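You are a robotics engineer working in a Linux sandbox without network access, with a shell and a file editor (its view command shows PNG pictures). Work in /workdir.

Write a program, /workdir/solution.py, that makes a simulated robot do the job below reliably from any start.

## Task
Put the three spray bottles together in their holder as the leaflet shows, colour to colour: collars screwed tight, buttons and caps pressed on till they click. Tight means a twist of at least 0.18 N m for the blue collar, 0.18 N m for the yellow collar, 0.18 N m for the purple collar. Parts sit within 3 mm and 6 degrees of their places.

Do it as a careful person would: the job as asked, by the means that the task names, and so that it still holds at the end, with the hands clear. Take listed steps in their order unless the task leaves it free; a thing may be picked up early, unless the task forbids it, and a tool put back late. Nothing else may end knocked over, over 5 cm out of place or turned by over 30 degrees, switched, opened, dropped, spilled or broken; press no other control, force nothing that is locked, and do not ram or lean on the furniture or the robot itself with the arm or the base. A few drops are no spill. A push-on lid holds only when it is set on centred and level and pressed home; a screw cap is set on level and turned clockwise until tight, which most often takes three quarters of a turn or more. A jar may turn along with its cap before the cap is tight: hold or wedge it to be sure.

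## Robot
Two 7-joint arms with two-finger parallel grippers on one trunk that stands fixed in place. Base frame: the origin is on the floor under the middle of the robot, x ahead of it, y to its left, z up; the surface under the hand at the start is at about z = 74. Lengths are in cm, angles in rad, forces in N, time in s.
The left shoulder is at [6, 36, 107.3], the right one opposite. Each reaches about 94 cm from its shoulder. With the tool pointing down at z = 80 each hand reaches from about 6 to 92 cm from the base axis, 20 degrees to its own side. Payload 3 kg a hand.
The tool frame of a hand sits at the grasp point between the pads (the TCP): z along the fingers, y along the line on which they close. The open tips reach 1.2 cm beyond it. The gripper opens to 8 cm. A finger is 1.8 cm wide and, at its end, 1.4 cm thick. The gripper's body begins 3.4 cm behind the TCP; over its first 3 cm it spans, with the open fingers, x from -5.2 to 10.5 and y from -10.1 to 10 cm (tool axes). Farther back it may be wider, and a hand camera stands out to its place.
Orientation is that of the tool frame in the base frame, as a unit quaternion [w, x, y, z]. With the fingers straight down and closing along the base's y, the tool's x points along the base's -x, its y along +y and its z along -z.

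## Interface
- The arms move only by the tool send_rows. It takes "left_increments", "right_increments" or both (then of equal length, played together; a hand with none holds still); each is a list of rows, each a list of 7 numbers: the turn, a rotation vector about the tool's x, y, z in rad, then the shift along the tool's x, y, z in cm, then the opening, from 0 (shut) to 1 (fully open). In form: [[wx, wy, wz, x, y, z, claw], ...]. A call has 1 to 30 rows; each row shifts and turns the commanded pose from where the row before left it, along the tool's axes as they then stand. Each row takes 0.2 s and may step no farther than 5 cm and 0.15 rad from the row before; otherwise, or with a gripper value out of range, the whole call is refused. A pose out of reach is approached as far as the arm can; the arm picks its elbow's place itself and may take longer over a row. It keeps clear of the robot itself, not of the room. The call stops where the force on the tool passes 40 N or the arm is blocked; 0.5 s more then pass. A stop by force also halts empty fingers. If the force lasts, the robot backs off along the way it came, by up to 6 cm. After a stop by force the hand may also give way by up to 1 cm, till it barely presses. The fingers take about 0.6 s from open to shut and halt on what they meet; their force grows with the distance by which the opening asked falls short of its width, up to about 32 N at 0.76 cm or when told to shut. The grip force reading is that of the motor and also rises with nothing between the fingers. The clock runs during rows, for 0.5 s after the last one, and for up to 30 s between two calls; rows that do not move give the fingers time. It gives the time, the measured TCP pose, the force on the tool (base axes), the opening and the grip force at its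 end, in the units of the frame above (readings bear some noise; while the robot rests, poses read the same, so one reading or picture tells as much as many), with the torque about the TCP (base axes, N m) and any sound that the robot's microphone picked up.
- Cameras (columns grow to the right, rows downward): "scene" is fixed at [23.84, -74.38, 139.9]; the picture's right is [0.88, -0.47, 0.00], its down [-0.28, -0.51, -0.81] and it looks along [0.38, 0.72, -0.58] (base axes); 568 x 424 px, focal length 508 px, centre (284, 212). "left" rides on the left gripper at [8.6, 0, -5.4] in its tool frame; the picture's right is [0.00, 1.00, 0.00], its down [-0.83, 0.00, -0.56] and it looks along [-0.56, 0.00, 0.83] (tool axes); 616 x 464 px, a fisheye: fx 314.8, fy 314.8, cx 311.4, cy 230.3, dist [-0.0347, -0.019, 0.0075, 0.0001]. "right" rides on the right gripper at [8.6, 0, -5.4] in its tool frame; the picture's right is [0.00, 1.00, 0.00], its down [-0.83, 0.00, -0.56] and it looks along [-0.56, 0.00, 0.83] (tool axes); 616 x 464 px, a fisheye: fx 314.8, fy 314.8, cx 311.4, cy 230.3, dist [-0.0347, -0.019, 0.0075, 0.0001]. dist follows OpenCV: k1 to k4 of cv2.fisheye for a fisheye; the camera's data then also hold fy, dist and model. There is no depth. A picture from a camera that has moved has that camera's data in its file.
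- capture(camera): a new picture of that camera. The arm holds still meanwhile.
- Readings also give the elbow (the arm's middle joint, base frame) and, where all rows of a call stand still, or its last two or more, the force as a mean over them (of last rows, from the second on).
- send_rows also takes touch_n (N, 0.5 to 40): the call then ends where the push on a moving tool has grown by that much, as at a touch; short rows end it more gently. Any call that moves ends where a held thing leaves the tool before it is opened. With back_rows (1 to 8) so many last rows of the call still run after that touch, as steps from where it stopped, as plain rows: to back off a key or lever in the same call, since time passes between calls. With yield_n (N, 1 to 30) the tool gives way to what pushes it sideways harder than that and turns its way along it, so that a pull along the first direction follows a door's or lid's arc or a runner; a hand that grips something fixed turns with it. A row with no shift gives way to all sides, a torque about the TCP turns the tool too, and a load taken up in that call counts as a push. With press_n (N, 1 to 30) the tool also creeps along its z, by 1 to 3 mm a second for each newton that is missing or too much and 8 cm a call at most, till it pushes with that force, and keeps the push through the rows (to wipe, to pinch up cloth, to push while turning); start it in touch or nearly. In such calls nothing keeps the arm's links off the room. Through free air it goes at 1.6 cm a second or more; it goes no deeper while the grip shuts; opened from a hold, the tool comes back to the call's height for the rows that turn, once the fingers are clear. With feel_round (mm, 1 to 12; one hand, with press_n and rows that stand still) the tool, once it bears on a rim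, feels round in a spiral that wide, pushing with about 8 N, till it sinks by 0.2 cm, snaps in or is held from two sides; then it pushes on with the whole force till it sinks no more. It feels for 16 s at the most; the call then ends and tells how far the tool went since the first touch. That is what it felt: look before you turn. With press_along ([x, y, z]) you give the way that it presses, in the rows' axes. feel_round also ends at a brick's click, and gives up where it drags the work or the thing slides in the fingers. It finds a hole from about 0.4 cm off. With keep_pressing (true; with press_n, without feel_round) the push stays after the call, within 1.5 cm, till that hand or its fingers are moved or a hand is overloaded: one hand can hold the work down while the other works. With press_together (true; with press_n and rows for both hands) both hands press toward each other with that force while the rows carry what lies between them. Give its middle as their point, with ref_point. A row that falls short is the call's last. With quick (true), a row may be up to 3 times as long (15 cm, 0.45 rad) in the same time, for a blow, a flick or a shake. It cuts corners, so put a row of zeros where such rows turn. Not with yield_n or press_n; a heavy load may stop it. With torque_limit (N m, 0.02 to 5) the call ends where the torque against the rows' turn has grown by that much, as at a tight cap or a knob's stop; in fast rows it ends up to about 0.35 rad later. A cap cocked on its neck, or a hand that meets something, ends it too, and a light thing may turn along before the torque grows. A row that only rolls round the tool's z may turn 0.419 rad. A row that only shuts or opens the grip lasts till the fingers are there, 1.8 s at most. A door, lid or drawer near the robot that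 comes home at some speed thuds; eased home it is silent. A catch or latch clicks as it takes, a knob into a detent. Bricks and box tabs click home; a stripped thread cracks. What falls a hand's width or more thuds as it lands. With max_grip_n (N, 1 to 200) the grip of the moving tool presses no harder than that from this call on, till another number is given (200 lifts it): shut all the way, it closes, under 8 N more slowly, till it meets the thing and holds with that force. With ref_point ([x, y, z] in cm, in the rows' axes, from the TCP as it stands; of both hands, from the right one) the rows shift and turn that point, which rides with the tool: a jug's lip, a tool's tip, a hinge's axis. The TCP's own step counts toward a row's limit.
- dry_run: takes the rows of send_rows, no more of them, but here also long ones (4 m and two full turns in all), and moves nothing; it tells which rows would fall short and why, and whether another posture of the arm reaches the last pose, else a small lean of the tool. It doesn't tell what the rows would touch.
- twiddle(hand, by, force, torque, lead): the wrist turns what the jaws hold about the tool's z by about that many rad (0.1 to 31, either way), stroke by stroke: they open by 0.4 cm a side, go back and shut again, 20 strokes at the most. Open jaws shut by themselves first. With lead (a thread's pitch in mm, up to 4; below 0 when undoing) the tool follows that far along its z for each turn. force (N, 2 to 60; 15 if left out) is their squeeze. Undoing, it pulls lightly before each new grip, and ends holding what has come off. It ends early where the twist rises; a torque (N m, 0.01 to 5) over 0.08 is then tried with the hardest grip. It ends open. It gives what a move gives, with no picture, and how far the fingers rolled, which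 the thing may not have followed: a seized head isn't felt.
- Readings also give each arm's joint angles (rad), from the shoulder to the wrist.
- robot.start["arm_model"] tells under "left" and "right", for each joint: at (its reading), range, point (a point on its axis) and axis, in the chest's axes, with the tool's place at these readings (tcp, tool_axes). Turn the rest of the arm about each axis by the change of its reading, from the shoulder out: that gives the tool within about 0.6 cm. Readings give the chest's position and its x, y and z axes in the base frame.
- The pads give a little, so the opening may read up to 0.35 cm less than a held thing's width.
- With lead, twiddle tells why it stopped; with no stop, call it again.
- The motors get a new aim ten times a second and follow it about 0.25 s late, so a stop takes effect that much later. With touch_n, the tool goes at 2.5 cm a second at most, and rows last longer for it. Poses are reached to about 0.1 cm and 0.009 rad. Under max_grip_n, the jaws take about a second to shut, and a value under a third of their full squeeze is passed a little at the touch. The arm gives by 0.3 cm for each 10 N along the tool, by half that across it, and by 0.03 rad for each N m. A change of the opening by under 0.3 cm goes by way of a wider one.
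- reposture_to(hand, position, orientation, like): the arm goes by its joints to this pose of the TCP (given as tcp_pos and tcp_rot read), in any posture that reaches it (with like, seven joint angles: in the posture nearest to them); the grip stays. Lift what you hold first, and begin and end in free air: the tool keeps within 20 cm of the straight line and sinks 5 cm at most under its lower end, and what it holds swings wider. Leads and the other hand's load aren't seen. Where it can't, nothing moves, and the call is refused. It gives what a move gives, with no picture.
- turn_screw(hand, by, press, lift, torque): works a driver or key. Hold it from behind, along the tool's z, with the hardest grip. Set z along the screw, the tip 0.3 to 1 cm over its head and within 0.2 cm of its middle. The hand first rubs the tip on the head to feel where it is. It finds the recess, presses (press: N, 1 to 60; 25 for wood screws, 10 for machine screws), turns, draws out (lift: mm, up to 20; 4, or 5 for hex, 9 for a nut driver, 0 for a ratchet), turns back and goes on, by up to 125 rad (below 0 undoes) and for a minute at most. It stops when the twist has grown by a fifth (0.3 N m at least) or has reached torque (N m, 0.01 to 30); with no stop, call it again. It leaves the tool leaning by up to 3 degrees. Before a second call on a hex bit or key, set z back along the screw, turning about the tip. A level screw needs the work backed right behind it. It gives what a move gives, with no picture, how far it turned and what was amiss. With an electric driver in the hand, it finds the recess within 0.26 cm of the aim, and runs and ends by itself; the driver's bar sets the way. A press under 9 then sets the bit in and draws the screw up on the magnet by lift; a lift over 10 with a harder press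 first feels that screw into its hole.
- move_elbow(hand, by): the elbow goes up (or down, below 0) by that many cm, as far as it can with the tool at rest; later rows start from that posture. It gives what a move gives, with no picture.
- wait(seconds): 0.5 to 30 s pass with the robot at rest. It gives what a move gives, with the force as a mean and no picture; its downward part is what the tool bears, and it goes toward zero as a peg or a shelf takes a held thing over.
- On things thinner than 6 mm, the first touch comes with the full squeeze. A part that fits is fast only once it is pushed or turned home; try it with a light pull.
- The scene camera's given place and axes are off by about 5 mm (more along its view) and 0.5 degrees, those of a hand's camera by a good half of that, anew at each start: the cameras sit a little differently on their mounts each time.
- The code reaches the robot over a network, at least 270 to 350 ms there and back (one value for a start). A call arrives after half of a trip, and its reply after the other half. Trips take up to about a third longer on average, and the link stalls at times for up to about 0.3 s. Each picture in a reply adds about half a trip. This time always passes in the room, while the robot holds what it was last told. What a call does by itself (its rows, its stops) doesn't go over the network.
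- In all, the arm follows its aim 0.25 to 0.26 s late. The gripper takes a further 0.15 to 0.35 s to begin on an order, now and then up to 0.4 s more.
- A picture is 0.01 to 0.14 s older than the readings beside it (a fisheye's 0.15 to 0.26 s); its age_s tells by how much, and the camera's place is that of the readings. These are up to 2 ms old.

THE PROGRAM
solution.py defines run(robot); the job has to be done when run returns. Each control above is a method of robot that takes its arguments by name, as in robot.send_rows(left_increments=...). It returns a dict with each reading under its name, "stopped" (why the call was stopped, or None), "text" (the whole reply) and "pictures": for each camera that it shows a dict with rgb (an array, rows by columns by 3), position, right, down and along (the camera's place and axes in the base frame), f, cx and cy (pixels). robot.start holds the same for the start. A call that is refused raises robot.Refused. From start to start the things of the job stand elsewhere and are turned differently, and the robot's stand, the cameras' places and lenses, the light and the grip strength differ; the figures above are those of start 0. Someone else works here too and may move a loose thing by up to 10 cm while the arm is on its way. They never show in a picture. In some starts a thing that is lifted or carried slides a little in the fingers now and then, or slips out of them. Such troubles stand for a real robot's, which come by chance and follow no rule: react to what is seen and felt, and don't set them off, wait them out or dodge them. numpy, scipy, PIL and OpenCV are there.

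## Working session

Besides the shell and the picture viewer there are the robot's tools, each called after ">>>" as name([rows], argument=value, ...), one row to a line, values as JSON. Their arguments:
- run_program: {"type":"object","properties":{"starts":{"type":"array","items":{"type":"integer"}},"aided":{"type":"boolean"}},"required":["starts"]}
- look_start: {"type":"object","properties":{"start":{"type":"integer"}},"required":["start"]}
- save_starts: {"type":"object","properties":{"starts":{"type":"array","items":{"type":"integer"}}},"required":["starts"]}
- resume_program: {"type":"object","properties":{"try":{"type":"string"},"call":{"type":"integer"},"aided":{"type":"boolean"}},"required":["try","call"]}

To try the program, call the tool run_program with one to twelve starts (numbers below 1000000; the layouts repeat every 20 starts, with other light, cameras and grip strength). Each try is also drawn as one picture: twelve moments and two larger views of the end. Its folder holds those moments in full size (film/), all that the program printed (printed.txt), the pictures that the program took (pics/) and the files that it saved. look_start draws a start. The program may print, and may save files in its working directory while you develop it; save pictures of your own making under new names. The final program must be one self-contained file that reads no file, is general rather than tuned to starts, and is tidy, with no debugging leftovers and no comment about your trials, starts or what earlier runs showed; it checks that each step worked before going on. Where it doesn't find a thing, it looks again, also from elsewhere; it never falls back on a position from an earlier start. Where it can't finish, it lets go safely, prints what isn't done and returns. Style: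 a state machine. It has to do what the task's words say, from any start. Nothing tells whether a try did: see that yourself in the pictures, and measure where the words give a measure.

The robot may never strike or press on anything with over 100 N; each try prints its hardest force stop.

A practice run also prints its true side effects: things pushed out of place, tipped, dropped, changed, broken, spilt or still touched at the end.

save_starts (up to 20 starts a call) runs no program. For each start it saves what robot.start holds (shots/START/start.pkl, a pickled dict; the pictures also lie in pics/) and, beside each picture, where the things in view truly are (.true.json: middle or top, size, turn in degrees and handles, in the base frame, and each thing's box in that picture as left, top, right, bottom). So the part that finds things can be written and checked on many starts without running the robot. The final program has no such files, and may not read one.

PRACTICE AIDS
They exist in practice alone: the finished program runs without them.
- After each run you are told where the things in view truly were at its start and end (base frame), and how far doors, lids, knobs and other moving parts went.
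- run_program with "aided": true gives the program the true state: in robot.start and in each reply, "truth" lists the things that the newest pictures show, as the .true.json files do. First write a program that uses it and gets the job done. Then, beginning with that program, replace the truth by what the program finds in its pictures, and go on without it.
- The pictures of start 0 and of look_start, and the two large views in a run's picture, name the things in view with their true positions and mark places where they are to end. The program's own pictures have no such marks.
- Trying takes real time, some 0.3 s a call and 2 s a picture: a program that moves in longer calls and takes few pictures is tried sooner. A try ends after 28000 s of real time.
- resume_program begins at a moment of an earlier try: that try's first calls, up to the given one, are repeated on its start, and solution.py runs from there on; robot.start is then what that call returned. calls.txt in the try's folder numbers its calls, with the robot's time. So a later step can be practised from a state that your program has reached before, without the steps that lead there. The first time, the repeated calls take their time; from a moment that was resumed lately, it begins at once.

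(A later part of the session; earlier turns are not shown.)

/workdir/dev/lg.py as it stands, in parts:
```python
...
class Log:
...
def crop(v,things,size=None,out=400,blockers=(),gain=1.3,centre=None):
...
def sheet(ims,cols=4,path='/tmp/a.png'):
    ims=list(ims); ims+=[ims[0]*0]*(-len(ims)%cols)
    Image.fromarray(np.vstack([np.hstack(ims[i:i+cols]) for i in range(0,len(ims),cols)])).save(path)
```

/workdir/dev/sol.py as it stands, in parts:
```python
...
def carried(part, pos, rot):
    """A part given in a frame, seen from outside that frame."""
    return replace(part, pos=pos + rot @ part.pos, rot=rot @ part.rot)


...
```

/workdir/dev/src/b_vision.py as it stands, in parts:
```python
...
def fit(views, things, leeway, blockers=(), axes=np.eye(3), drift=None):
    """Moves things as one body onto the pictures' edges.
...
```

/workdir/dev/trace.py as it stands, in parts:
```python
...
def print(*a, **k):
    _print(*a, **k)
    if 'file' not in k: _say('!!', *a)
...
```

>>> run_program(starts=[3], aided=true)

```text
start 3: the program ran to its end; ended at 966 s after 388 calls; force stops 0; side effects: none; picture: runs/015_start3/film.png
truly, at the start (base frame, cm): blue bottle middle [51.7, -7.2, 78.6], turned 50.0 degrees; spray pump middle [49.4, -31.3, 80.9], turned -77.0 degrees; yellow bottle middle [59.1, -20.3, 78.6], turned 39.0 degrees; spray pump middle [50.6, -36.6, 80.9], turned -77.0 degrees; purple bottle middle [38.9, 10.4, 78.6], turned 85.0 degrees; spray pump middle [51.8, -42.0, 80.9], turned -77.0 degrees; blue collar middle [35.9, -13.2, 75.1], turned -55.0 degrees; spray button middle [25.1, -52.6, 74.7], turned -174.0 degrees; blue cap middle [61.3, -30.2, 75.8], turned 43.0 degrees; yellow collar middle [31.5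, 1.6, 75.1], turned 40.0 degrees; spray button middle [54.0, -48.9, 74.7], turned 29.0 degrees; yellow cap middle [32.9, -51.3, 75.8], turned -46.0 degrees; purple collar middle [27.3, 11.2, 75.1], turned 134.0 degrees; spray button middle [39.7, -43.2, 74.7], turned 8.0 degrees; purple cap middle [38.4, -28.3, 75.8], turned -38.0 degrees; pump stand middle [50.6, -36.6, 78.8], turned -77.0 degrees
truly, at the end (base frame, cm): blue bottle middle [43.8, -3.5, 79.4], turned 0.0 degrees; spray pump middle [43.8, -3.4, 81.2], turned -42.0 degrees; yellow bottle middle [43.8, -12.0, 79.4], turned 89.0 degrees; spray pump middle [43.8, -20.5, 81.2], turned -42.0 degrees; purple bottle middle [43.8, -20.5, 79.4], turned 88.0 degrees; spray pump middle [43.9, -12.0, 81.2], turned -39.0 degrees; blue collar middle [43.8, -3.5, 83.9], turned -135.0 degrees; blue cap middle [61.3, -30.2, 75.8], turned 43.0 degrees; yellow collar middle [43.8, -12.0, 83.9], turned 16.0 degrees; spray button middle [54.0, -48.9, 74.7], turned 29.0 degrees; yellow cap middle [43.8, -12.0, 86.4], turned 44.0 degrees; purple collar middle [43.8, -20.5, 83.9], turned 90.0 degrees; spray button middle [43.8, -3.4, 86.6], turned 87.0 degrees; purple cap middle [38.4, -28.3, 75.8], turned -38.0 degrees; blue sock peg middle [51.4, 49.1, 78.8], turned -90.0 degrees; yellow sock peg middle [56.2, 49.1, 78.8], turned -90.0 degrees
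the blue cap is not where it was seen
the blue cap is not where it was seen
the blue cap is not where it was seen
the blue cap is not where it was seen
the blue cap is not where it was seen
the blue cap is not where it was seen
the blue cap is not where it was seen
the blue cap is not where it was seen
not done: button of the purple bottle: there is no room to grasp it; cap of the purple bottle; cap of the blue bottle: it could not be picked up
```

```bash
cd /workdir; grep -n -E "^[A-Z]" runs/015_start3/trace.txt | awk '{printf "%s ", $1; if ($1 ~ /CHOOSE/) printf "%s%s\n", $2,$3}' | cut -c1-200; sed -n '/^CHOOSE/,$p' runs/015_start3/trace.txt | cut -c1-210 | head -75
```

```text
1:SURVEY 24:CALIBRATE 45:MAP 59:CHOOSE [('bottle','blue')]
61:APPROACH 66:GRASP 74:CARRY 77:SEAT 90:RELEASE 95:CHOOSE [('bottle','yellow')]
97:APPROACH 104:GRASP 112:CARRY 115:SEAT 126:RELEASE 131:CHOOSE [('bottle','purple')]
133:APPROACH 139:GRASP 147:CARRY 150:SEAT 163:RELEASE 168:CHOOSE [('pump','blue')]
172:APPROACH 178:GRASP 186:CARRY 189:SEAT 202:RELEASE 207:CHOOSE [('pump','yellow')]
210:APPROACH 216:GRASP 224:CARRY 227:SEAT 240:RELEASE 245:CHOOSE [('pump','purple')]
247:APPROACH 253:GRASP 261:CARRY 264:SEAT 273:RELEASE 278:CHOOSE [('collar','blue')]
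280:APPROACH 287:GRASP 295:CARRY 298:SEAT 318:RELEASE 323:SCREW 338:CHOOSE [('collar','yellow')]
340:APPROACH 346:GRASP 354:CARRY 357:SEAT 370:RELEASE 375:SCREW 390:CHOOSE [('collar','purple')]
392:APPROACH 400:GRASP 408:CARRY 411:SEAT 444:RELEASE 449:SCREW 465:CHOOSE [('button','blue')]
469:APPROACH 475:GRASP 483:CARRY 486:SEAT 501:RELEASE 506:CHOOSE [('button','yellow')]
509:APPROACH 514:GRASP 522:CARRY 525:SEAT 534:RELEASE 539:CHOOSE [('button','purple')]
541:CHOOSE [('cap','blue')]
543:APPROACH 548:GRASP 555:SEARCH 560:CHOOSE [('cap','blue')]
562:APPROACH 567:GRASP 574:SEARCH 579:CHOOSE [('cap','blue')]
581:APPROACH 586:GRASP 593:SEARCH 598:CHOOSE [('cap','blue')]
600:APPROACH 605:GRASP 612:SEARCH 617:CHOOSE [('cap','blue')]
619:APPROACH 624:GRASP 631:SEARCH 636:CHOOSE [('cap','blue')]
638:APPROACH 643:GRASP 650:SEARCH 655:CHOOSE [('cap','blue')]
657:APPROACH 662:GRASP 669:SEARCH 674:CHOOSE [('cap','blue')]
676:APPROACH 681:GRASP 688:CHOOSE [('cap','yellow')]
690:APPROACH 697:GRASP 705:CARRY 708:SEAT 717:RELEASE 722:CHOOSE []cpu
723:FINISH 
CHOOSE [('bottle', 'blue')] cpu 19
   best_plan blue bottle [51.68 -7.19 74.  ] cost 0.06 left yaw -0.69 pitch 0.0
APPROACH [('bottle', 'blue')] cpu 19
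   l41 t=99.0 n=26 p=[51.73 -7.18 87.38] y=-0.69 pt=0.00 w=5.6 f=[-0.3  0.1  0.9] mz=-0.01 q35=0.2,-0.2 
   look #16 call 42 TRUE [51.7, -7.2, 78.6] foot 74.0 yaw 50.0 tilt 0
   sight blue bottle [51.63 -7.13 74.  ] score 0.89
   resight 0.09509992442061123 [51.63 -7.13 74.  ] -0.69
GRASP [('bottle', 'blue')] cpu 19
   l43 t=103.4 n=8 p=[51.56 -7.15 80.23] y=-0.69 pt=0.00 w=5.6 f=[0.2 0.8 0.7] mz=0.0 q35=0.2,-0.2 {'touch_n': 4}
   look #17 call 44 TRUE [51.7, -7.2, 78.6] foot 74.0 yaw 50.0 tilt 0
   sight blue bottle [51.59 -7.14 74.  ] score 0.83
   resight 0.07480700631950593 [51.59 -7.14 74.  ] -0.70
   l45 t=105.0 n=1 p=[51.61 -7.1  80.19] y=-0.69 pt=-0.00 w=5.6 f=[-0.7 -0.3  0. ] mz=0.03 q35=0.2,-0.2 {'touch_n': 4}
   l46 t=107.2 n=2 p=[51.6  -7.1  80.19] y=-0.69 pt=-0.00 w=4.16 f=[ 0.9 -0.3 -0.4] mz=-0.02 q35=0.2,-0.2 {'max_grip_n': 200}
   look #18 call 47 TRUE [51.7, -7.2, 78.6] foot 74.0 yaw 50.0 tilt 0
CARRY [('bottle', 'blue')] cpu 19
   l48 t=108.9 n=2 p=[51.74 -7.06 86.98] y=-0.69 pt=-0.01 w=4.16 f=[-0.2 -0.1 -0.8] mz=0.0 q35=0.2,-0.2 
   l49 t=111.4 n=8 p=[43.72 -3.47 84.88] y=-1.58 pt=-0.00 w=4.16 f=[-0.4  0.4 -0.2] mz=0.01 q35=0.4,-0.3 
SEAT [('bottle', 'blue')] cpu 19
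   look #19 call 50 TRUE [43.7, -3.6, 83.3] foot 78.7 yaw 0.0 tilt 0
   sight_held [43.69 -3.46 78.63] tilt 0.007 sup 0.90 inhand [-0.03 -0.02  6.2 ] ref [-0.03 -0.02  6.19]
   sight_target [43.87 -3.43 74.8 ] sup 0.89 err [ 0.18  0.03 -3.83]
   l51 t=113.5 n=3 p=[43.88 -3.44 83.88] y=-1.56 pt=-0.00 w=4.16 f=[-0.1  0.5 -0.7] mz=0.03 q35=0.4,-0.3 {'touch_n': 4}
   look #20 call 52 TRUE [43.9, -3.6, 82.3] foot 77.6 yaw 1.0 tilt 0
   sight_held [43.92 -3.48 77.65] tilt 0.008 sup 0.93 inhand [-0.03 -0.01  6.2 ] ref [-0.03 -0.02  6.19]
   sight_target [43.82 -3.45 74.8 ] sup 0.95 err [-0.1   0.03 -2.85]
   l53 t=115.1 n=1 p=[43.88 -3.4  83.77] y=-1.55 pt=-0.01 w=4.16 f=[ 0.   0.1 -0.2] mz=0.02 q35=0.4,-0.3 {'touch_n': 4}
   look #21 call 54 TRUE [43.9, -3.5, 82.2] foot 77.6 yaw 1.0 tilt 0
   sight_held [43.89 -3.46 77.57] tilt 0.004 sup 0.91 inhand [-0.03 -0.01  6.2 ] ref [-0.03 -0.02  6.19]
   sight_target [43.84 -3.46 74.8 ] sup 0.75 err [-0.05 -0.   -2.77]
   l55 t=118.9 n=12 p=[43.83 -3.36 80.97] y=-1.55 pt=-0.01 w=4.16 f=[-0.9  0.1  0.3] mz=0.01 q35=0.4,-0.3 {'touch_n': 4} TOUCH
RELEASE [('bottle', 'blue')] cpu 20
   l56 t=120.4 n=2 p=[43.82 -3.36 80.97] y=-1.55 pt=-0.01 w=5.57 f=[ 0.5  0.4 -0.2] mz=0.0 q35=0.4,-0.3 
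   l57 t=121.8 n=3 p=[43.82 -3.39 85.01] y=-1.55 pt=-0.01 w=5.57 f=[0.  0.6 0.6] mz=0.03 q35=0.4,-0.3 
   look #22 call 58 TRUE [43.8, -3.5, 79.4] foot 74.8 yaw 1.0 tilt 0
   inspect [-0.04  0.    0.91] stack [43.85 -3.36 74.8 ] 0.017
CHOOSE [('bottle', 'yellow')] cpu 20
   best_plan yellow bottle [ 59.07 -20.22  74.  ] cost 0.91 right yaw 0.68 pitch 0.2
APPROACH [('bottle', 'yellow')] cpu 20
   l59 t=124.8 n=6 p=[ 43.64  -3.44 105.93] y=-1.55 pt=-0.01 w=5.57 f=[-0.4  0.  -0.7] mz=-0.02 q35=0.5,0.0 
   l60 t=129.0 n=17 p=[ 42.27  48.31 105.78] y=-0.01 pt=-0.00 w=7.97 f=[0.  0.4 0.1] mz=0.03 q35=-0.0,0.0 
   r61 t=133.2 n=17 p=[ 59.12 -20.34  87.51] y=0.68 pt=0.20 w=5.6 f=[-0.2  0.5  0.7] mz=0.02 q35=0.4,-0.3 
   look #23 call 62 TRUE [59.1, -20.3, 78.6] foot 74.0 yaw 39.0 tilt 0
   sight yellow bottle [ 59.03 -20.23  74.  ] score 0.96
   resight 0.0560682551297819 [ 59.03 -20.23  74.  ] 0.68
GRASP [('bottle', 'yellow')] cpu 20
   r63 t=137.5 n=8 p=[ 59.03 -20.11  80.48] y=0.68 pt=0.20 w=5.6 f=[ 0.7 -0.4  0.4] mz=0.01 q35=0.4,-0.4 {'touch_n': 4}
   look #24 call 64 TRUE [59.1, -20.3, 78.6] foot 74.0 yaw 39.0 tilt 0
   sight yellow bottle [ 59.04 -20.24  74.  ] score 0.95
   resight 0.020236173094811294 [ 59.04 -20.24  74.  ] 0.68
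   r65 t=139.2 n=1 p=[ 59.1  -20.26  80.4 ] y=0.68 pt=0.20 w=5.6 f=[ 0.6 -0.1  0.3] mz=0.01 q35=0.4,-0.4 {'touch_n': 4}
   r66 t=141.3 n=2 p=[ 59.16 -20.29  80.4 ] y=0.68 pt=0.20 w=4.11 f=[0.1 1.  0.2] mz=0.02 q35=0.4,-0.4 {'max_grip_n': 200}
   look #25 call 67 TRUE [59.1, -20.3, 78.6] foot 74.0 yaw 40.0 tilt 0
CARRY [('bottle', 'yellow')] cpu 21
   r68 t=143.3 n=2 p=[ 59.04 -20.34  87.2 ] y=0.68 pt=0.20 w=4.11 f=[ 0.  -0.4 -0.4] mz=0.01 q35=0.4,-0.3 
   r69 t=145.9 n=8 p=[ 43.74 -11.87  85.13] y=1.56 pt=0.20 w=4.11 f=[ 0.3 -0.2  0. ] mz=0.02 q35=0.6,-0.5 
SEAT [('bottle', 'yellow')] cpu 21
   look #26 call 70 TRUE [43.7, -11.9, 83.3] foot 78.7 yaw 90.0 tilt 0
   sight_held [ 43.74 -11.95  78.75] tilt 0.004 sup 0.84 inhand [-1.21  0.03  6.31] ref [-1.2   0.04  6.29]
   sight_target [ 43.8  -12.02  74.8 ] sup 0.94 err [ 0.06 -0.07 -3.95]
   r71 t=148.0 n=3 p=[ 43.83 -11.91  83.94] y=1.57 pt=0.19 w=4.11 f=[0.2 0.  0.8] mz=0.01 q35=0.6,-0.5 {'touch_n': 4}
   look #27 call 72 TRUE [43.8, -11.9, 82.2] foot 77.5 yaw 90.0 tilt 0
   sight_held [ 43.84 -11.94  77.53] tilt 0.006 sup 0.89 inhand [-1.21  0.03  6.3 ] ref [-1.2   0.04  6.29]
   sight_target [ 43.8 -12.   74.8] sup 1.00 err [-0.05 -0.06 -2.73]
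   r73 t=150.4 n=12 p=[ 43.84 -11.91  83.22] y=1.57 pt=0.19 w=4.11 f=[-0.2 -0.7  0.6] mz=-0.02 q35=0.6,-0.5 {'touch_n': 4} TOUCH
   r74 t=151.5 n=1 p=[ 43.86 -11.95  83.51] y=1.57 pt=0.19 w=4.11 f=[ 0.   0.  -1.1] mz=0.02 q35=0.6,-0.5 
   r75 t=158.8 n=2 p=[ 43.76 -11.84  81.25] y=1.57 pt=0.21 w=4.11 f=[ 0.   0.1 -0.5] mz=0.02 q35=0.5,-0.6 {'press_n': 8, 'feel_round': 3, 'press_along': [-0.19982858748688656, -0.004918359040209916, 0.979818526
RELEASE [('bottle', 'yellow')] cpu 21
   r76 t=160.4 n=2 p=[ 43.76 -11.85  81.25] y=1.57 pt=0.21 w=5.65 f=[-0.9 -0.1  0.5] mz=0.0 q35=0.5,-0.6 
   r77 t=161.8 n=3 p=[ 43.83 -11.8   85.26] y=1.57 pt=0.21 w=5.65 f=[-0.4  0.3 -0.7] mz=0.0 q35=0.6,-0.5 
   look #28 call 78 TRUE [43.8, -12.0, 79.4] foot 74.8 yaw 90.0 tilt 0
   inspect [0.02 0.   0.92] stack [ 43.83 -11.96  74.8 ] 0.001
CHOOSE [('bottle', 'purple')] cpu 21
   best_plan purple bottle [38.98 10.33 74.  ] cost 0.49 right yaw 1.48 pitch 0.0
APPROACH [('bottle', 'purple')] cpu 21
```

View /workdir/runs/015_start3/film.png

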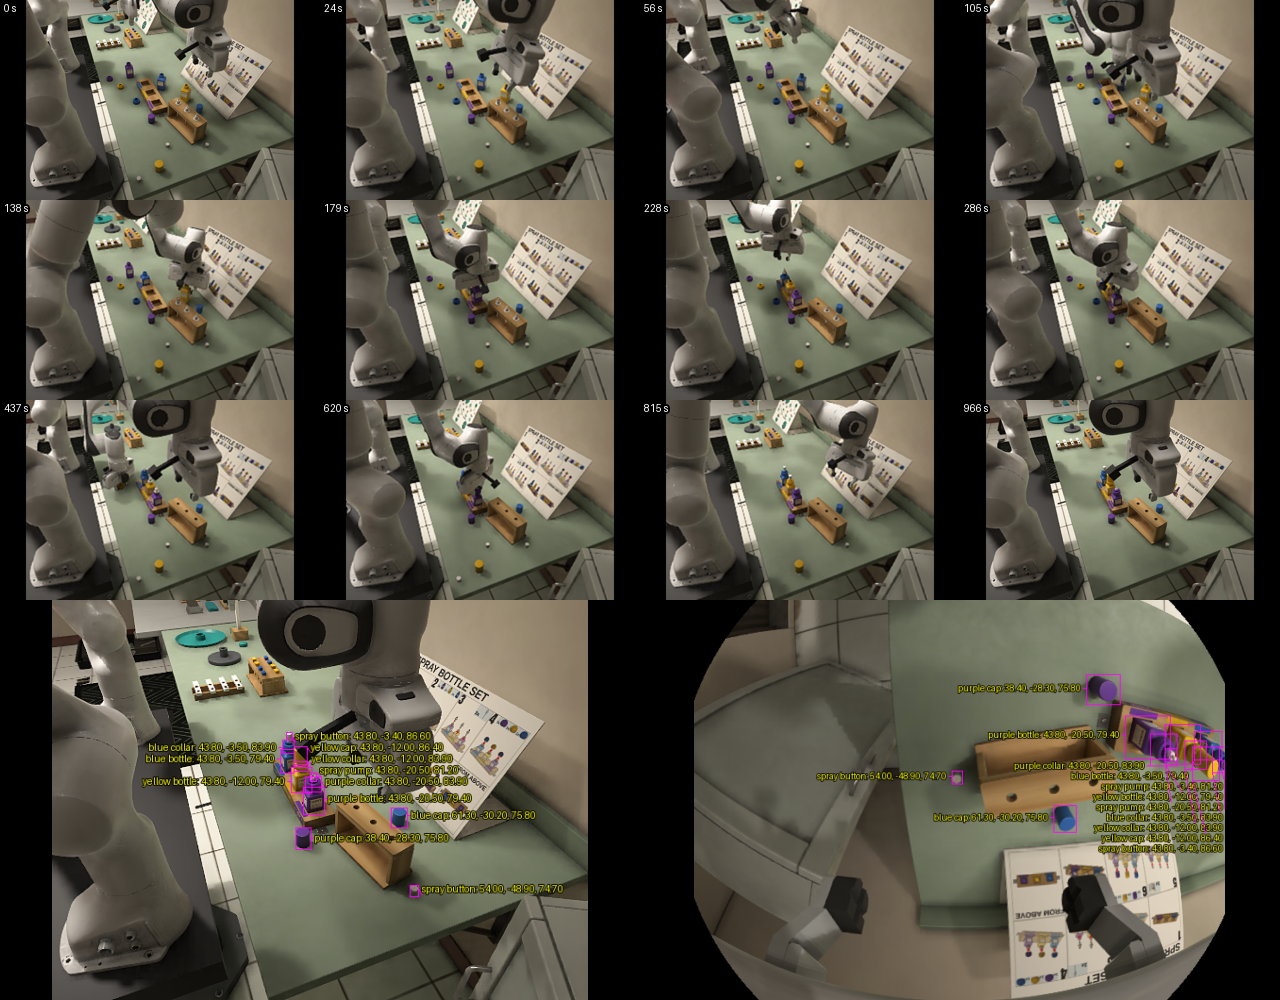

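```bash
cd /workdir; f=runs/015_start3/trace.txt; (sed -n '186,206p;295,337p;411,448p' $f ) | sed -e "s/'press_along[^}]*//; s/ q35=[^ ]*//" | cut -c1-230
```

```text
CARRY [('pump', 'blue')] cpu 25
   r106 t=207.3 n=3 p=[ 49.48 -31.23  97.52] y=0.39 pt=-0.00 w=1.21 f=[ 0.8 -0.3 -0.4] mz=0.04 
   r107 t=210.1 n=9 p=[43.83 -3.43 95.11] y=0.98 pt=-0.00 w=1.21 f=[0.5 1.1 0. ] mz=0.0 
SEAT [('pump', 'blue')] cpu 25
   look #39 call 108 TRUE [43.8, -3.5, 90.7] foot 85.3 yaw -44.0 tilt 0
   sight_held [43.86 -3.39 93.53] tilt 0.006 sup 0.69 inhand [0.   0.04 1.58] ref [0.02 0.03 1.58]
   sight_target [43.87 -3.49 84.  ] sup 0.78 err [ 0.01 -0.09 -9.53]
   r109 t=214.4 n=8 p=[43.84 -3.38 88.33] y=0.98 pt=0.00 w=1.21 f=[-0.1  0.2  0.1] mz=-0.01 {'touch_n': 4}
   look #40 call 110 TRUE [43.8, -3.5, 83.9] foot 78.5 yaw -44.0 tilt 0
   sight_held [43.85 -3.36 86.74] tilt 0.007 sup 0.77 inhand [0.01 0.04 1.58] ref [0.02 0.03 1.58]
   sight_target [43.83 -3.49 84.  ] sup 0.89 err [-0.03 -0.12 -2.74]
   r111 t=216.0 n=1 p=[43.8  -3.47 88.45] y=0.98 pt=0.00 w=1.21 f=[ 0.6  0.5 -0.6] mz=0.0 {'touch_n': 4}
   look #41 call 112 TRUE [43.8, -3.5, 84.1] foot 78.6 yaw -44.0 tilt 0
   sight_held [43.81 -3.46 86.86] tilt 0.008 sup 0.79 inhand [0.01 0.04 1.58] ref [0.02 0.03 1.58]
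   sight_target [43.83 -3.49 84.  ] sup 0.92 err [ 0.02 -0.03 -2.86]
   r113 t=219.8 n=12 p=[43.79 -3.56 85.59] y=0.98 pt=-0.00 w=1.21 f=[-0.6  0.1  0.6] mz=-0.02 {'touch_n': 4} TOUCH
RELEASE [('pump', 'blue')] cpu 25
   r114 t=221.4 n=2 p=[43.79 -3.56 85.6 ] y=0.98 pt=-0.00 w=2.72 f=[-0.2  0.  -0.4] mz=0.04 
   r115 t=222.9 n=3 p=[43.79 -3.66 89.53] y=0.98 pt=-0.00 w=2.72 f=[0.2 0.2 0.2] mz=0.03 
   look #42 call 116 TRUE [43.7, -3.6, 81.2] foot 75.8 yaw -44.0 tilt 0
   inspect [0.08 0.01 0.61] stack [43.74 -3.56 74.8 ] 0.021
CARRY [('collar', 'blue')] cpu 34
   l162 t=310.3 n=5 p=[ 35.98 -13.09  91.6 ] y=0.00 pt=-0.20 w=3.38 f=[-0.7  0.1  0. ] mz=0.03 
   l163 t=313.8 n=13 p=[43.58 -3.7  89.7 ] y=-1.17 pt=-0.20 w=3.38 f=[-0.9  0.7  0.8] mz=0.01 
SEAT [('collar', 'blue')] cpu 34
   look #59 call 164 TRUE [43.6, -3.7, 89.3] foot 88.1 yaw -122.0 tilt 0
   sight_held [43.68 -3.74 88.1 ] tilt 0.008 sup 0.89 inhand [0.2  0.05 1.6 ] ref [0.19 0.04 1.61]
   sight_target [43.75 -3.49 82.8 ] sup 0.77 err [ 0.07  0.24 -5.3 ]
   l165 t=316.8 n=5 p=[43.76 -3.36 86.12] y=-1.18 pt=-0.20 w=3.38 f=[ 0.8 -0.8 -0.5] mz=0.03 {'touch_n': 4}
   look #60 call 166 TRUE [43.8, -3.4, 85.7] foot 84.5 yaw -122.0 tilt 0
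   sight_held [43.81 -3.42 84.54] tilt 0.008 sup 0.87 inhand [0.2  0.05 1.6 ] ref [0.19 0.04 1.61]
   sight_target [43.73 -3.42 82.8 ] sup 0.98 err [-0.08 -0.   -1.74]
   l167 t=318.8 n=6 p=[43.78 -3.38 86.  ] y=-1.18 pt=-0.20 w=3.38 f=[ 0.7 -0.3  1.1] mz=0.0 {'touch_n': 4} TOUCH
   l168 t=319.9 n=1 p=[43.75 -3.38 86.26] y=-1.18 pt=-0.20 w=3.38 f=[ 0.  -0.2 -0.1] mz=-0.01 
   l169 t=337.5 n=2 p=[43.5  -3.43 85.98] y=-1.20 pt=-0.21 w=3.38 f=[0.  0.1 7.6] mz=0.02 {'press_n': 8, 'feel_round': 3, } the left tool went since the first touch: [-0.25, -0.02, 0.01]
   l170 t=338.6 n=1 p=[43.43 -3.26 86.41] y=-1.18 pt=-0.20 w=3.38 f=[ 0.8  0.  -0.1] mz=-0.01 
   look #61 call 171 TRUE [43.4, -3.3, 86.0] foot 84.8 yaw -122.0 tilt 1
   sight_held [43.45 -3.36 84.82] tilt 0.005 sup 0.69 inhand [0.21 0.04 1.61] ref [0.19 0.04 1.61]
   sight_target [43.76 -3.43 82.8 ] sup 0.92 err [ 0.31 -0.07 -2.02]
   l172 t=340.2 n=1 p=[43.61 -3.44 86.27] y=-1.18 pt=-0.20 w=3.38 f=[-0.4 -0.6 -0.5] mz=0.03 {'touch_n': 4}
   look #62 call 173 TRUE [43.6, -3.4, 85.8] foot 84.6 yaw -122.0 tilt 1
   sight_held [43.71 -3.48 84.64] tilt 0.012 sup 0.71 inhand [0.21 0.04 1.61] ref [0.19 0.04 1.61]
   sight_target [43.76 -3.4  82.8 ] sup 0.94 err [ 0.05  0.08 -1.84]
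   l174 t=343.1 n=7 p=[43.68 -3.52 84.99] y=-1.18 pt=-0.20 w=3.38 f=[ 0.1 -0.5  0.2] mz=0.01 {'touch_n': 4} TOUCH
RELEASE [('collar', 'blue')] cpu 34
   l175 t=344.7 n=2 p=[43.69 -3.52 84.98] y=-1.18 pt=-0.20 w=4.94 f=[-0.7  0.5  0.8] mz=-0.01 
   l176 t=346.1 n=3 p=[43.86 -3.41 88.97] y=-1.18 pt=-0.20 w=4.94 f=[ 0.3  0.3 -0.7] mz=0.0 
   look #63 call 177 TRUE [43.8, -3.6, 84.5] foot 83.4 yaw -122.0 tilt 0
   inspect [0.6  0.   0.88] stack [43.82 -3.7  74.8 ] -0.027
SCREW [('collar', 'blue')] cpu 35
   l178 t=349.2 n=7 p=[43.71 -3.56 88.41] y=-1.82 pt=-0.00 w=4.94 f=[ 0.   0.2 -0.5] mz=0.02 
   look #64 call 179 TRUE [43.8, -3.6, 84.5] foot 83.4 yaw -122.0 tilt 0
   inspect [0.79 0.05 0.63] stack [43.85 -3.52 74.8 ] 0.004
   l180 t=352.1 n=4 p=[43.89 -3.43 84.94] y=-1.82 pt=-0.00 w=4.94 f=[ 0.1 -0.6 -0.1] mz=-0.01 {'touch_n': 4}
   twiddle 181 t=413.8 p=[43.83 -3.4  84.46] y=-2.23 w=5.21 fingers rolled: 12.479 strokes: 7 stopped: the twist at the wrist rose to the torque asked for ['stopped', 'text', 'time_s', 'chest position', 'chest axes', 'fingers roll
   l182 t=416.0 n=2 p=[43.83 -3.4  84.47] y=-2.23 pt=-0.00 w=3.42 f=[-0.1 -0.1  0.2] mz=-0.02 {'max_grip_n': 200}
   l183 t=417.4 n=3 p=[43.83 -3.4  84.46] y=-2.25 pt=-0.00 w=3.42 f=[-0.4  1.3 -0.8] mz=0.0 
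   l184 t=418.9 n=3 p=[43.83 -3.4  84.46] y=-2.27 pt=-0.00 w=3.42 f=[0.6 0.3 0. ] mz=0.0 
   l185 t=420.3 n=3 p=[43.84 -3.4  84.47] y=-2.29 pt=0.00 w=3.42 f=[1.4 0.3 0. ] mz=-0.02 
   l186 t=421.8 n=3 p=[43.85 -3.4  84.47] y=-2.30 pt=-0.00 w=3.42 f=[ 0.8 -0.6  0.2] mz=0.31 
   l187 t=423.4 n=2 p=[43.85 -3.4  84.47] y=-2.31 pt=-0.00 w=4.9 f=[ 0.3  0.2 -0.4] mz=0.02 
   l188 t=424.9 n=3 p=[43.82 -3.28 88.44] y=-2.31 pt=0.00 w=4.9 f=[ 1.1  0.3 -0.6] mz=-0.02 
   look #65 call 189 TRUE [43.8, -3.5, 83.9] foot 82.8 yaw -137.0 tilt 0
   inspect [-0.    0.    0.81] stack [43.78 -3.69 74.8 ] -0.010
SEAT [('collar', 'purple')] cpu 41
   look #78 call 233 TRUE [43.6, -21.0, 89.2] foot 88.1 yaw 100.0 tilt 0
   sight_held [ 43.57 -20.91  88.06] tilt 0.003 sup 0.87 inhand [-0.03  0.04  1.5 ] ref [-0.05  0.03  1.51]
   sight_target [ 43.77 -20.7   82.8 ] sup 0.60 err [ 0.2   0.21 -5.26]
   r234 t=563.7 n=5 p=[ 43.8  -20.7   86.08] y=2.16 pt=-0.00 w=3.41 f=[ 0.4 -0.2 -0.1] mz=-0.03 {'touch_n': 4}
   look #79 call 235 TRUE [43.8, -20.8, 85.7] foot 84.6 yaw 100.0 tilt 0
   sight_held [ 43.82 -20.69  84.58] tilt 0.003 sup 0.79 inhand [-0.04  0.04  1.5 ] ref [-0.05  0.03  1.51]
   sight_target [ 43.84 -20.63  82.8 ] sup 1.00 err [ 0.02  0.07 -1.78]
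   r236 t=565.6 n=6 p=[ 43.84 -20.7   85.91] y=2.16 pt=-0.00 w=3.41 f=[ 0.  -0.9 -0.3] mz=0.0 {'touch_n': 4} TOUCH
   r237 t=566.7 n=1 p=[ 43.8  -20.73  86.18] y=2.16 pt=-0.00 w=3.41 f=[-0.3 -0.8 -0.3] mz=0.0 
   r238 t=584.2 n=2 p=[ 43.76 -20.79  85.7 ] y=2.14 pt=-0.00 w=3.38 f=[0.6 1.5 6.7] mz=0.0 {'press_n': 8, 'feel_round': 3, } the right tool went since the first touch: [-0.08, -0.1, -0.19]
   r239 t=585.3 n=1 p=[ 43.6  -20.92  86.36] y=2.16 pt=0.00 w=3.37 f=[ 0.4  0.4 -0.6] mz=0.0 
   look #80 call 240 TRUE [43.7, -21.0, 86.1] foot 84.4 yaw 102.0 tilt 13
   sight_held [ 43.58 -20.86  84.87] tilt 0.004 sup 0.28 inhand [-0.05  0.03  1.5 ] ref [-0.05  0.03  1.51]
   sight_target [ 43.87 -20.6   82.8 ] sup 0.89 err [ 0.28  0.26 -2.07]
   r241 t=586.9 n=1 p=[ 43.89 -20.61  86.1 ] y=2.16 pt=0.00 w=3.38 f=[-0.4  0.2 -0.9] mz=-0.02 {'touch_n': 4}
   look #81 call 242 TRUE [44.0, -20.7, 85.8] foot 84.2 yaw 102.0 tilt 13
   sight_held [ 43.9  -20.58  84.59] tilt 0.004 sup 0.31 inhand [-0.06  0.03  1.5 ] ref [-0.05  0.03  1.51]
   sight_target [ 43.87 -20.61  82.8 ] sup 1.00 err [-0.03 -0.04 -1.79]
   r243 t=589.0 n=6 p=[ 43.91 -20.6   85.76] y=2.16 pt=0.00 w=3.37 f=[-0.2  0.3 -0.3] mz=-0.01 {'touch_n': 4} TOUCH
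   r244 t=590.0 n=1 p=[ 43.92 -20.61  86.05] y=2.16 pt=0.00 w=3.37 f=[ 0.8 -0.8  1. ] mz=0.01 
   r245 t=607.7 n=2 p=[ 43.98 -20.43  85.64] y=2.17 pt=0.00 w=3.37 f=[-1.1 -1.1  9. ] mz=0.03 {'press_n': 8, 'feel_round': 3, } the right tool went since the first touch: [0.01, 0.12, -0.07]
   r246 t=608.9 n=2 p=[ 44.07 -20.48  86.43] y=2.15 pt=0.00 w=3.37 f=[-0.7  0.3  0.2] mz=-0.03 
   look #82 call 247 TRUE [44.1, -20.6, 86.1] foot 84.5 yaw 102.0 tilt 13
   sight_held [ 44.06 -20.42  84.91] tilt 0.000 sup 0.29 inhand [-0.05  0.04  1.51] ref [-0.05  0.03  1.51]
   sight_target [ 43.91 -20.5   82.8 ] sup 0.76 err [-0.14 -0.08 -2.11]
   r248 t=610.8 n=1 p=[ 43.92 -20.53  86.11] y=2.15 pt=0.00 w=3.37 f=[ 0.1  0.2 -0.3] mz=0.0 {'touch_n': 4}
   look #83 call 249 TRUE [44.0, -20.6, 85.8] foot 84.2 yaw 102.0 tilt 13
   sight_held [ 43.91 -20.48  84.59] tilt 0.000 sup 0.33 inhand [-0.06  0.04  1.5 ] ref [-0.05  0.03  1.51]
   sight_target [ 43.91 -20.53  82.8 ] sup 0.83 err [-0.   -0.05 -1.79]
   r250 t=613.0 n=6 p=[ 43.9  -20.55  85.75] y=2.15 pt=0.00 w=3.37 f=[-0.6 -0.1 -0.2] mz=-0.02 {'touch_n': 4} TOUCH
   r251 t=614.0 n=1 p=[ 43.78 -20.5   86.07] y=2.15 pt=0.00 w=3.37 f=[ 0.9  0.3 -0.7] mz=0.01 
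   r252 t=619.9 n=2 p=[ 44.   -20.58  84.95] y=2.15 pt=0.01 w=3.34 f=[-1.2 -0.9  2. ] mz=-0.04 {'press_n': 8, 'feel_round': 3, } the right tool went since the first touch: [0.15, -0.07, -0.89] stopped in row 2 (right hand): it san
RELEASE [('collar', 'purple')] cpu 41
   r253 t=621.6 n=2 p=[ 44.   -20.59  84.95] y=2.15 pt=0.01 w=4.86 f=[-0.6  0.6  0. ] mz=0.02 
   r254 t=623.0 n=3 p=[ 44.01 -20.48  88.9 ] y=2.15 pt=0.01 w=4.86 f=[ 0.2 -0.4 -0.5] mz=-0.04 
   look #84 call 255 TRUE [43.7, -20.5, 84.5] foot 83.4 yaw 106.0 tilt 0
   inspect [0.64 0.01 0.82] stack [ 43.57 -20.64  74.8 ] -0.057
```

```bash
cd /workdir; f=runs/015_start3/trace.txt; (sed -n '465,556p;697,722p' $f ) | grep -v "^CARRY" | sed -e "s/'press_along[^}]*//; s/ q35=[^ ]*//" | cut -c1-200
```

```text
CHOOSE [('button', 'blue')] cpu 42
   best_plan button [ 39.72 -43.15  74.  ] cost 4.07 right yaw -0.20 pitch 0.2
   best_plan button [ 25.12 -52.56  74.  ] cost 7.09 right yaw -0.59 pitch 0.35
   best_plan button [ 54.05 -48.86  74.  ] cost inf 
APPROACH [('button', 'blue')] cpu 46
   r269 t=711.1 n=1 p=[ 43.88 -20.4   90.28] y=1.11 pt=-0.00 w=4.83 f=[-0.6 -0.1  0.1] mz=0.01 
   r270 t=714.8 n=14 p=[ 39.52 -43.37  82.64] y=-0.20 pt=0.20 w=2.93 f=[0.4 0.3 0.7] mz=0.02 
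   look #87 call 271 TRUE [39.7, -43.2, 74.7] foot 74.0 yaw 8.0 tilt 0
   sight button [ 39.74 -43.1   74.  ] score 0.89
   resight 0.0497698220927778 [ 39.74 -43.1   74.  ] -0.00
GRASP [('button', 'blue')] cpu 46
   r272 t=718.9 n=8 p=[ 39.81 -43.06  75.91] y=-0.20 pt=0.20 w=2.93 f=[-0.2 -0.5 -0.3] mz=-0.03 {'touch_n': 4}
   look #88 call 273 TRUE [39.7, -43.2, 74.7] foot 74.0 yaw 8.0 tilt 0
   sight button [ 39.72 -43.12  74.  ] score 0.97
   resight 0.02450839088151048 [ 39.72 -43.12  74.  ] -0.00
   r274 t=720.6 n=1 p=[ 39.81 -43.04  75.54] y=-0.20 pt=0.20 w=2.93 f=[0.1 0.1 0.6] mz=0.01 {'touch_n': 4}
   r275 t=722.2 n=2 p=[ 39.77 -43.02  75.53] y=-0.19 pt=0.20 w=1.38 f=[0.2 0.3 0.6] mz=0.0 {'max_grip_n': 200}
   look #89 call 276 TRUE [39.7, -43.0, 74.8] foot 74.0 yaw 8.0 tilt 1
   r277 t=724.6 n=5 p=[ 39.76 -42.99  91.6 ] y=-0.19 pt=0.20 w=1.38 f=[ 0.3  0.5 -0.1] mz=0.01 
   r278 t=728.0 n=13 p=[43.93 -3.66 89.91] y=1.17 pt=0.19 w=1.38 f=[ 0.4  0.5 -0.2] mz=0.03 
SEAT [('button', 'blue')] cpu 46
   look #90 call 279 TRUE [44.0, -3.7, 89.1] foot 88.3 yaw 86.0 tilt 1
   sight_held [43.98 -3.67 88.35] tilt 0.006 sup 0.81 inhand [-0.32  0.04  1.52] ref [-0.33  0.04  1.52]
   sight_target [43.79 -3.64 85.8 ] sup 0.69 err [-0.18  0.03 -2.55]
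   r280 t=730.2 n=3 p=[43.67 -3.8  88.49] y=1.17 pt=0.20 w=1.38 f=[0.4 1.1 0.7] mz=-0.02 {'touch_n': 4}
   look #91 call 281 TRUE [43.7, -3.8, 87.7] foot 86.9 yaw 86.0 tilt 1
   sight_held [43.71 -3.78 86.94] tilt 0.005 sup 0.81 inhand [-0.32  0.04  1.52] ref [-0.33  0.04  1.52]
   sight_target [43.79 -3.62 85.8 ] sup 0.72 err [ 0.08  0.16 -1.14]
   r282 t=732.0 n=1 p=[43.78 -3.62 88.62] y=1.17 pt=0.20 w=1.38 f=[ 0.1  0.1 -0.2] mz=0.0 {'touch_n': 4}
   look #92 call 283 TRUE [43.8, -3.6, 87.8] foot 87.1 yaw 86.0 tilt 1
   sight_held [43.82 -3.56 87.04] tilt 0.003 sup 0.81 inhand [-0.33  0.04  1.52] ref [-0.33  0.04  1.52]
   sight_target [43.79 -3.61 85.8 ] sup 0.74 err [-0.03 -0.05 -1.24]
   r284 t=734.4 n=7 p=[43.87 -3.58 88.02] y=1.17 pt=0.20 w=1.38 f=[ 0.7 -0.4  0.4] mz=0.05 {'touch_n': 10} TOUCH
   r285 t=735.4 n=1 p=[43.8  -3.66 88.26] y=1.17 pt=0.20 w=1.38 f=[-1.2  0.3 -0.5] mz=-0.03 
   r286 t=739.0 n=2 p=[43.9  -3.43 87.35] y=1.17 pt=0.19 w=1.38 f=[0.2 0.5 1.1] mz=-0.02 {'press_n': 14, 'feel_round': 3, } the right tool went since the first touch: [0.03, 0.16, -0.72] heard: snap s
RELEASE [('button', 'blue')] cpu 47
   r287 t=740.6 n=2 p=[43.89 -3.43 87.35] y=1.17 pt=0.19 w=2.84 f=[-0.1  1.   0.3] mz=-0.02 
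   r288 t=742.1 n=3 p=[43.88 -3.47 91.3 ] y=1.17 pt=0.19 w=2.84 f=[-0.6  0.8  0.1] mz=0.02 
   look #93 call 289 TRUE [43.8, -3.4, 86.6] foot 85.8 yaw 87.0 tilt 0
   inspect [0.15 0.01 0.74] stack [43.79 -3.58 74.8 ] -0.013
CHOOSE [('button', 'yellow')] cpu 47
   best_plan button [ 25.12 -52.56  74.  ] cost 7.12 right yaw -0.59 pitch 0.35
   best_plan button [ 54.05 -48.86  74.  ] cost inf 
APPROACH [('button', 'yellow')] cpu 51
   r290 t=751.8 n=19 p=[ 25.03 -52.66  82.69] y=-0.59 pt=0.35 w=2.84 f=[ 1.  -0.7  1.1] mz=-0.01 
   look #94 call 291 TRUE [25.1, -52.6, 74.7] foot 74.0 yaw -174.0 tilt 0
   sight button [ 25.11 -52.56  74.  ] score 0.92
   resight 0.014336070925330116 [ 25.11 -52.56  74.  ] -0.00
GRASP [('button', 'yellow')] cpu 51
   r292 t=756.0 n=8 p=[ 25.17 -52.56  75.89] y=-0.59 pt=0.35 w=2.84 f=[-0.9 -0.2  0.1] mz=0.02 {'touch_n': 4}
   look #95 call 293 TRUE [25.1, -52.6, 74.7] foot 74.0 yaw -174.0 tilt 0
   sight button [ 25.14 -52.56  74.  ] score 0.87
   resight 0.0346809478217184 [ 25.14 -52.56  74.  ] 0.00
   r294 t=757.6 n=1 p=[ 25.2  -52.56  75.61] y=-0.59 pt=0.36 w=2.84 f=[ 0.  -0.1 -0.1] mz=0.01 {'touch_n': 4}
   r295 t=759.2 n=2 p=[ 25.21 -52.56  75.56] y=-0.59 pt=0.36 w=1.42 f=[-0.9 -0.6 -0.4] mz=-0.01 {'max_grip_n': 200}
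   look #96 call 296 TRUE [25.1, -52.5, 74.8] foot 74.0 yaw -174.0 tilt 0
   r297 t=761.8 n=5 p=[ 25.06 -52.49  91.81] y=-0.60 pt=0.35 w=1.42 f=[-0.8 -0.2  0. ] mz=-0.02 
   r298 t=765.3 n=13 p=[ 43.78 -11.8   89.42] y=0.59 pt=0.36 w=1.42 f=[-0.2  0.6 -0.4] mz=0.01 
SEAT [('button', 'yellow')] cpu 52
   look #97 call 299 TRUE [43.7, -11.9, 88.6] foot 87.9 yaw -106.0 tilt 0
   sight_held [ 43.79 -11.85  87.84] tilt 0.001 sup 0.94 inhand [-0.53  0.04  1.48] ref [-0.53  0.03  1.48]
   sight_target [ 43.88 -12.05  85.8 ] sup 0.80 err [ 0.09 -0.2  -2.04]
   r300 t=767.1 n=1 p=[ 43.93 -12.1   88.64] y=0.59 pt=0.36 w=1.42 f=[-0.5 -0.6 -0.3] mz=-0.01 {'touch_n': 4}
   look #98 call 301 TRUE [43.9, -12.1, 87.9] foot 87.1 yaw -106.0 tilt 0
   sight_held [ 43.92 -12.07  87.03] tilt 0.001 sup 0.82 inhand [-0.53  0.04  1.48] ref [-0.53  0.03  1.48]
   sight_target [ 43.88 -12.03  85.8 ] sup 0.76 err [-0.05  0.04 -1.23]
   r302 t=770.2 n=7 p=[ 43.92 -12.11  87.35] y=0.59 pt=0.35 w=1.42 f=[-0.1  0.6  0.1] mz=0.02 {'touch_n': 10} heard: snap TOUCH
RELEASE [('button', 'yellow')] cpu 52
   r303 t=771.9 n=2 p=[ 43.88 -12.21  87.33] y=0.59 pt=0.35 w=2.92 f=[-0.1 -0.6  0.3] mz=0.02 
   r304 t=773.3 n=3 p=[ 43.91 -12.09  91.41] y=0.59 pt=0.35 w=2.92 f=[-0.5 -0.3  0.5] mz=0.02 
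   look #99 call 305 TRUE [43.9, -12.0, 86.6] foot 85.8 yaw -106.0 tilt 0
   inspect [-0.05  0.    0.89] stack [ 43.88 -12.05  74.8 ] -0.012
CHOOSE [('button', 'purple')] cpu 52
   best_plan button [ 54.05 -48.86  74.  ] cost inf 
CHOOSE [('cap', 'blue')] cpu 55
   best_plan blue cap [ 61.36 -30.18  74.  ] cost 1.72 right yaw 2.75 pitch 0.0
APPROACH [('cap', 'blue')] cpu 55
   r306 t=782.6 n=22 p=[ 61.13 -30.24  83.96] y=2.75 pt=-0.00 w=4.53 f=[ 1.   0.6 -0.2] mz=0.02 
   look #100 call 307 TRUE [61.3, -30.2, 75.8] foot 74.0 yaw 43.0 tilt 0
   sight blue cap [ 61.3  -30.15  74.  ] score 0.66
   resight 0.06779509448886746 [ 61.3  -30.15  74.  ] -0.00
GRASP [('cap', 'blue')] cpu 56
   r308 t=786.9 n=8 p=[ 61.48 -30.16  76.51] y=2.75 pt=-0.00 w=4.53 f=[-0.1  0.3 -0.8] mz=0.01 {'touch_n': 4}
   look #101 call 309 TRUE [61.3, -30.2, 75.8] foot 74.0 yaw 43.0 tilt 0
   sight blue cap [ 61.36 -30.19  74.  ] score 0.55
   resight None [ 61.3  -30.15  74.  ] -0.00
   r310 t=788.9 n=3 p=[ 61.55 -30.06  83.48] y=2.75 pt=-0.00 w=4.53 f=[-0.1 -0.9 -1.4] mz=0.0 
!! the blue cap is not where it was seen
SEARCH [('cap', 'blue')] cpu 56
   r311 t=790.4 n=3 p=[ 61.43 -30.04  93.07] y=2.75 pt=0.00 w=4.53 f=[ 0.8 -0.2 -0.4] mz=-0.04 
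GRASP [('cap', 'yellow')] cpu 63
   r371 t=941.1 n=7 p=[ 33.11 -51.46  77.18] y=-0.98 pt=0.20 w=4.52 f=[ 0.2 -0.4 -0.4] mz=0.0 {'touch_n': 4}
   look #124 call 372 TRUE [32.9, -51.3, 75.8] foot 74.0 yaw -46.0 tilt 0
   sight yellow cap [ 32.99 -51.26  74.  ] score 0.64
   resight 0.016321903939129048 [ 32.99 -51.26  74.  ] 0.00
   r373 t=942.7 n=1 p=[ 32.95 -51.27  76.69] y=-0.99 pt=0.20 w=4.52 f=[ 0.3 -0.5 -0.4] mz=-0.01 {'touch_n': 4}
   r374 t=944.7 n=2 p=[ 32.95 -51.27  76.7 ] y=-0.99 pt=0.20 w=3.0 f=[ 0.1 -0.1 -0.9] mz=-0.03 {'max_grip_n': 200}
   look #125 call 375 TRUE [32.9, -51.3, 75.9] foot 74.0 yaw -46.0 tilt 0
   r376 t=947.2 n=5 p=[ 32.87 -51.12  93.32] y=-0.99 pt=0.20 w=3.0 f=[ 0.6 -0.2  0.2] mz=0.01 
   r377 t=951.4 n=17 p=[ 44.03 -12.37  91.62] y=0.59 pt=0.20 w=3.0 f=[-0.2 -0.1  0.7] mz=0.0 
SEAT [('cap', 'yellow')] cpu 64
   look #126 call 378 TRUE [44.0, -12.4, 90.8] foot 88.9 yaw 44.0 tilt 0
   sight_held [ 44.04 -12.36  88.96] tilt 0.006 sup 0.90 inhand [-0.54  0.03  2.63] ref [-0.55  0.03  2.65]
   sight_target [ 43.88 -12.06  84.45] sup 0.81 err [-0.16  0.3  -4.51]
   r379 t=954.5 n=5 p=[ 43.82 -12.09  88.26] y=0.59 pt=0.20 w=3.0 f=[-0.7  0.  -0.2] mz=0.01 {'touch_n': 4}
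   look #127 call 380 TRUE [43.8, -12.1, 87.4] foot 85.6 yaw 44.0 tilt 0
   sight_held [ 43.83 -12.03  85.6 ] tilt 0.006 sup 0.86 inhand [-0.53  0.04  2.63] ref [-0.55  0.03  2.65]
   sight_target [ 43.86 -11.99  84.45] sup 0.76 err [ 0.03  0.04 -1.15]
   r381 t=957.1 n=6 p=[ 43.85 -11.99  87.25] y=0.59 pt=0.20 w=3.0 f=[ 0.3  0.5 -0.9] mz=0.02 {'touch_n': 10} heard: snap TOUCH
RELEASE [('cap', 'yellow')] cpu 64
   r382 t=958.8 n=2 p=[ 43.85 -12.01  87.36] y=0.59 pt=0.20 w=4.49 f=[-0.6  0.6 -0.3] mz=-0.01 
   r383 t=960.2 n=3 p=[ 43.86 -11.95  91.28] y=0.59 pt=0.20 w=4.49 f=[-0.1  0.  -0.1] mz=-0.01 
   look #128 call 384 TRUE [43.8, -12.0, 86.4] foot 84.5 yaw 44.0 tilt 0
   inspect [0.1  0.   0.82] stack [ 43.88 -12.02  74.8 ] -0.020
CHOOSE [] cpu 64
```

```bash
cd /workdir; grep -n -A3 twiddle runs/015_start3/trace.txt | grep -c . ; grep -A7 twiddle runs/015_start3/trace.txt | grep -o -E "rolled: [0-9.]+|y=[-0-9.]+ |mz=[-0-9.]+" | tr '\n' ' '; grep -o "\['stopped.*" runs/015_start3/trace.txt | head -1; cat > /tmp/t1.py <<'E'
import sys; sys.path.insert(0,'/workdir/dev')
from lg import *
L=Log('015')
ims=[]
for i in (100,101,124,127,56,57,60,63,87,88,92,93,36,37,41,42):
    v=L[i]; 
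    if v.job['held']: th=[carried(v.job['held'],v.tool_pos,v.tool_rot)]
    else: th=[v.job['part']] if v.tag in('approach','grasp') else v.scene.stacks[v.job['steps'][0][1]][-1:]
    th,s=fit([v],th,(0.2,0.2,0,0,0,0)); print(i,v.tag,th[0],round(s,2))
    ims.append(crop(v,th,out=380))
sheet(ims,4)
E
python3 /tmp/t1.py
```

```text
14
y=-2.23  rolled: 12.479 y=-2.23  mz=-0.02 y=-2.25  mz=0.0 y=-2.27  mz=0.0 y=-2.29  mz=-0.02 y=-2.30  mz=0.31 y=-2.31  mz=0.02 y=-2.31  mz=-0.02 y=-3.77  rolled: 12.444 y=-3.77  mz=0.02 y=-3.78  mz=0.01 y=-3.81  mz=0.03 y=-3.82  mz=0.16 y=-3.84  mz=0.32 y=-3.85  mz=-0.01 y=-3.85  mz=0.03 y=1.21  rolled: 12.758 y=1.21  mz=0.0 y=1.20  mz=-0.01 y=1.17  mz=0.01 y=1.15  mz=0.01 y=1.14  mz=0.22 y=1.12  mz=0.33 y=1.11  mz=0.02 ['stopped', 'text', 'time_s', 'chest position', 'chest axes', 'fingers rolled', 'strokes', 'truth', 'pictures']
100 approach blue cap 0.68
101 grasp blue cap 0.58
124 grasp yellow cap 0.67
127 seat yellow cap 0.67
56 approach blue collar 0.88
57 grasp blue collar 0.84
60 seat blue collar 0.88
63 release blue collar 0.83
87 approach button 0.89
88 grasp button 0.95
92 seat button 0.81
93 release button 0.55
36 approach pump 0.6
37 grasp pump 0.61
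41 seat pump 0.52
42 release pump 0.52
```

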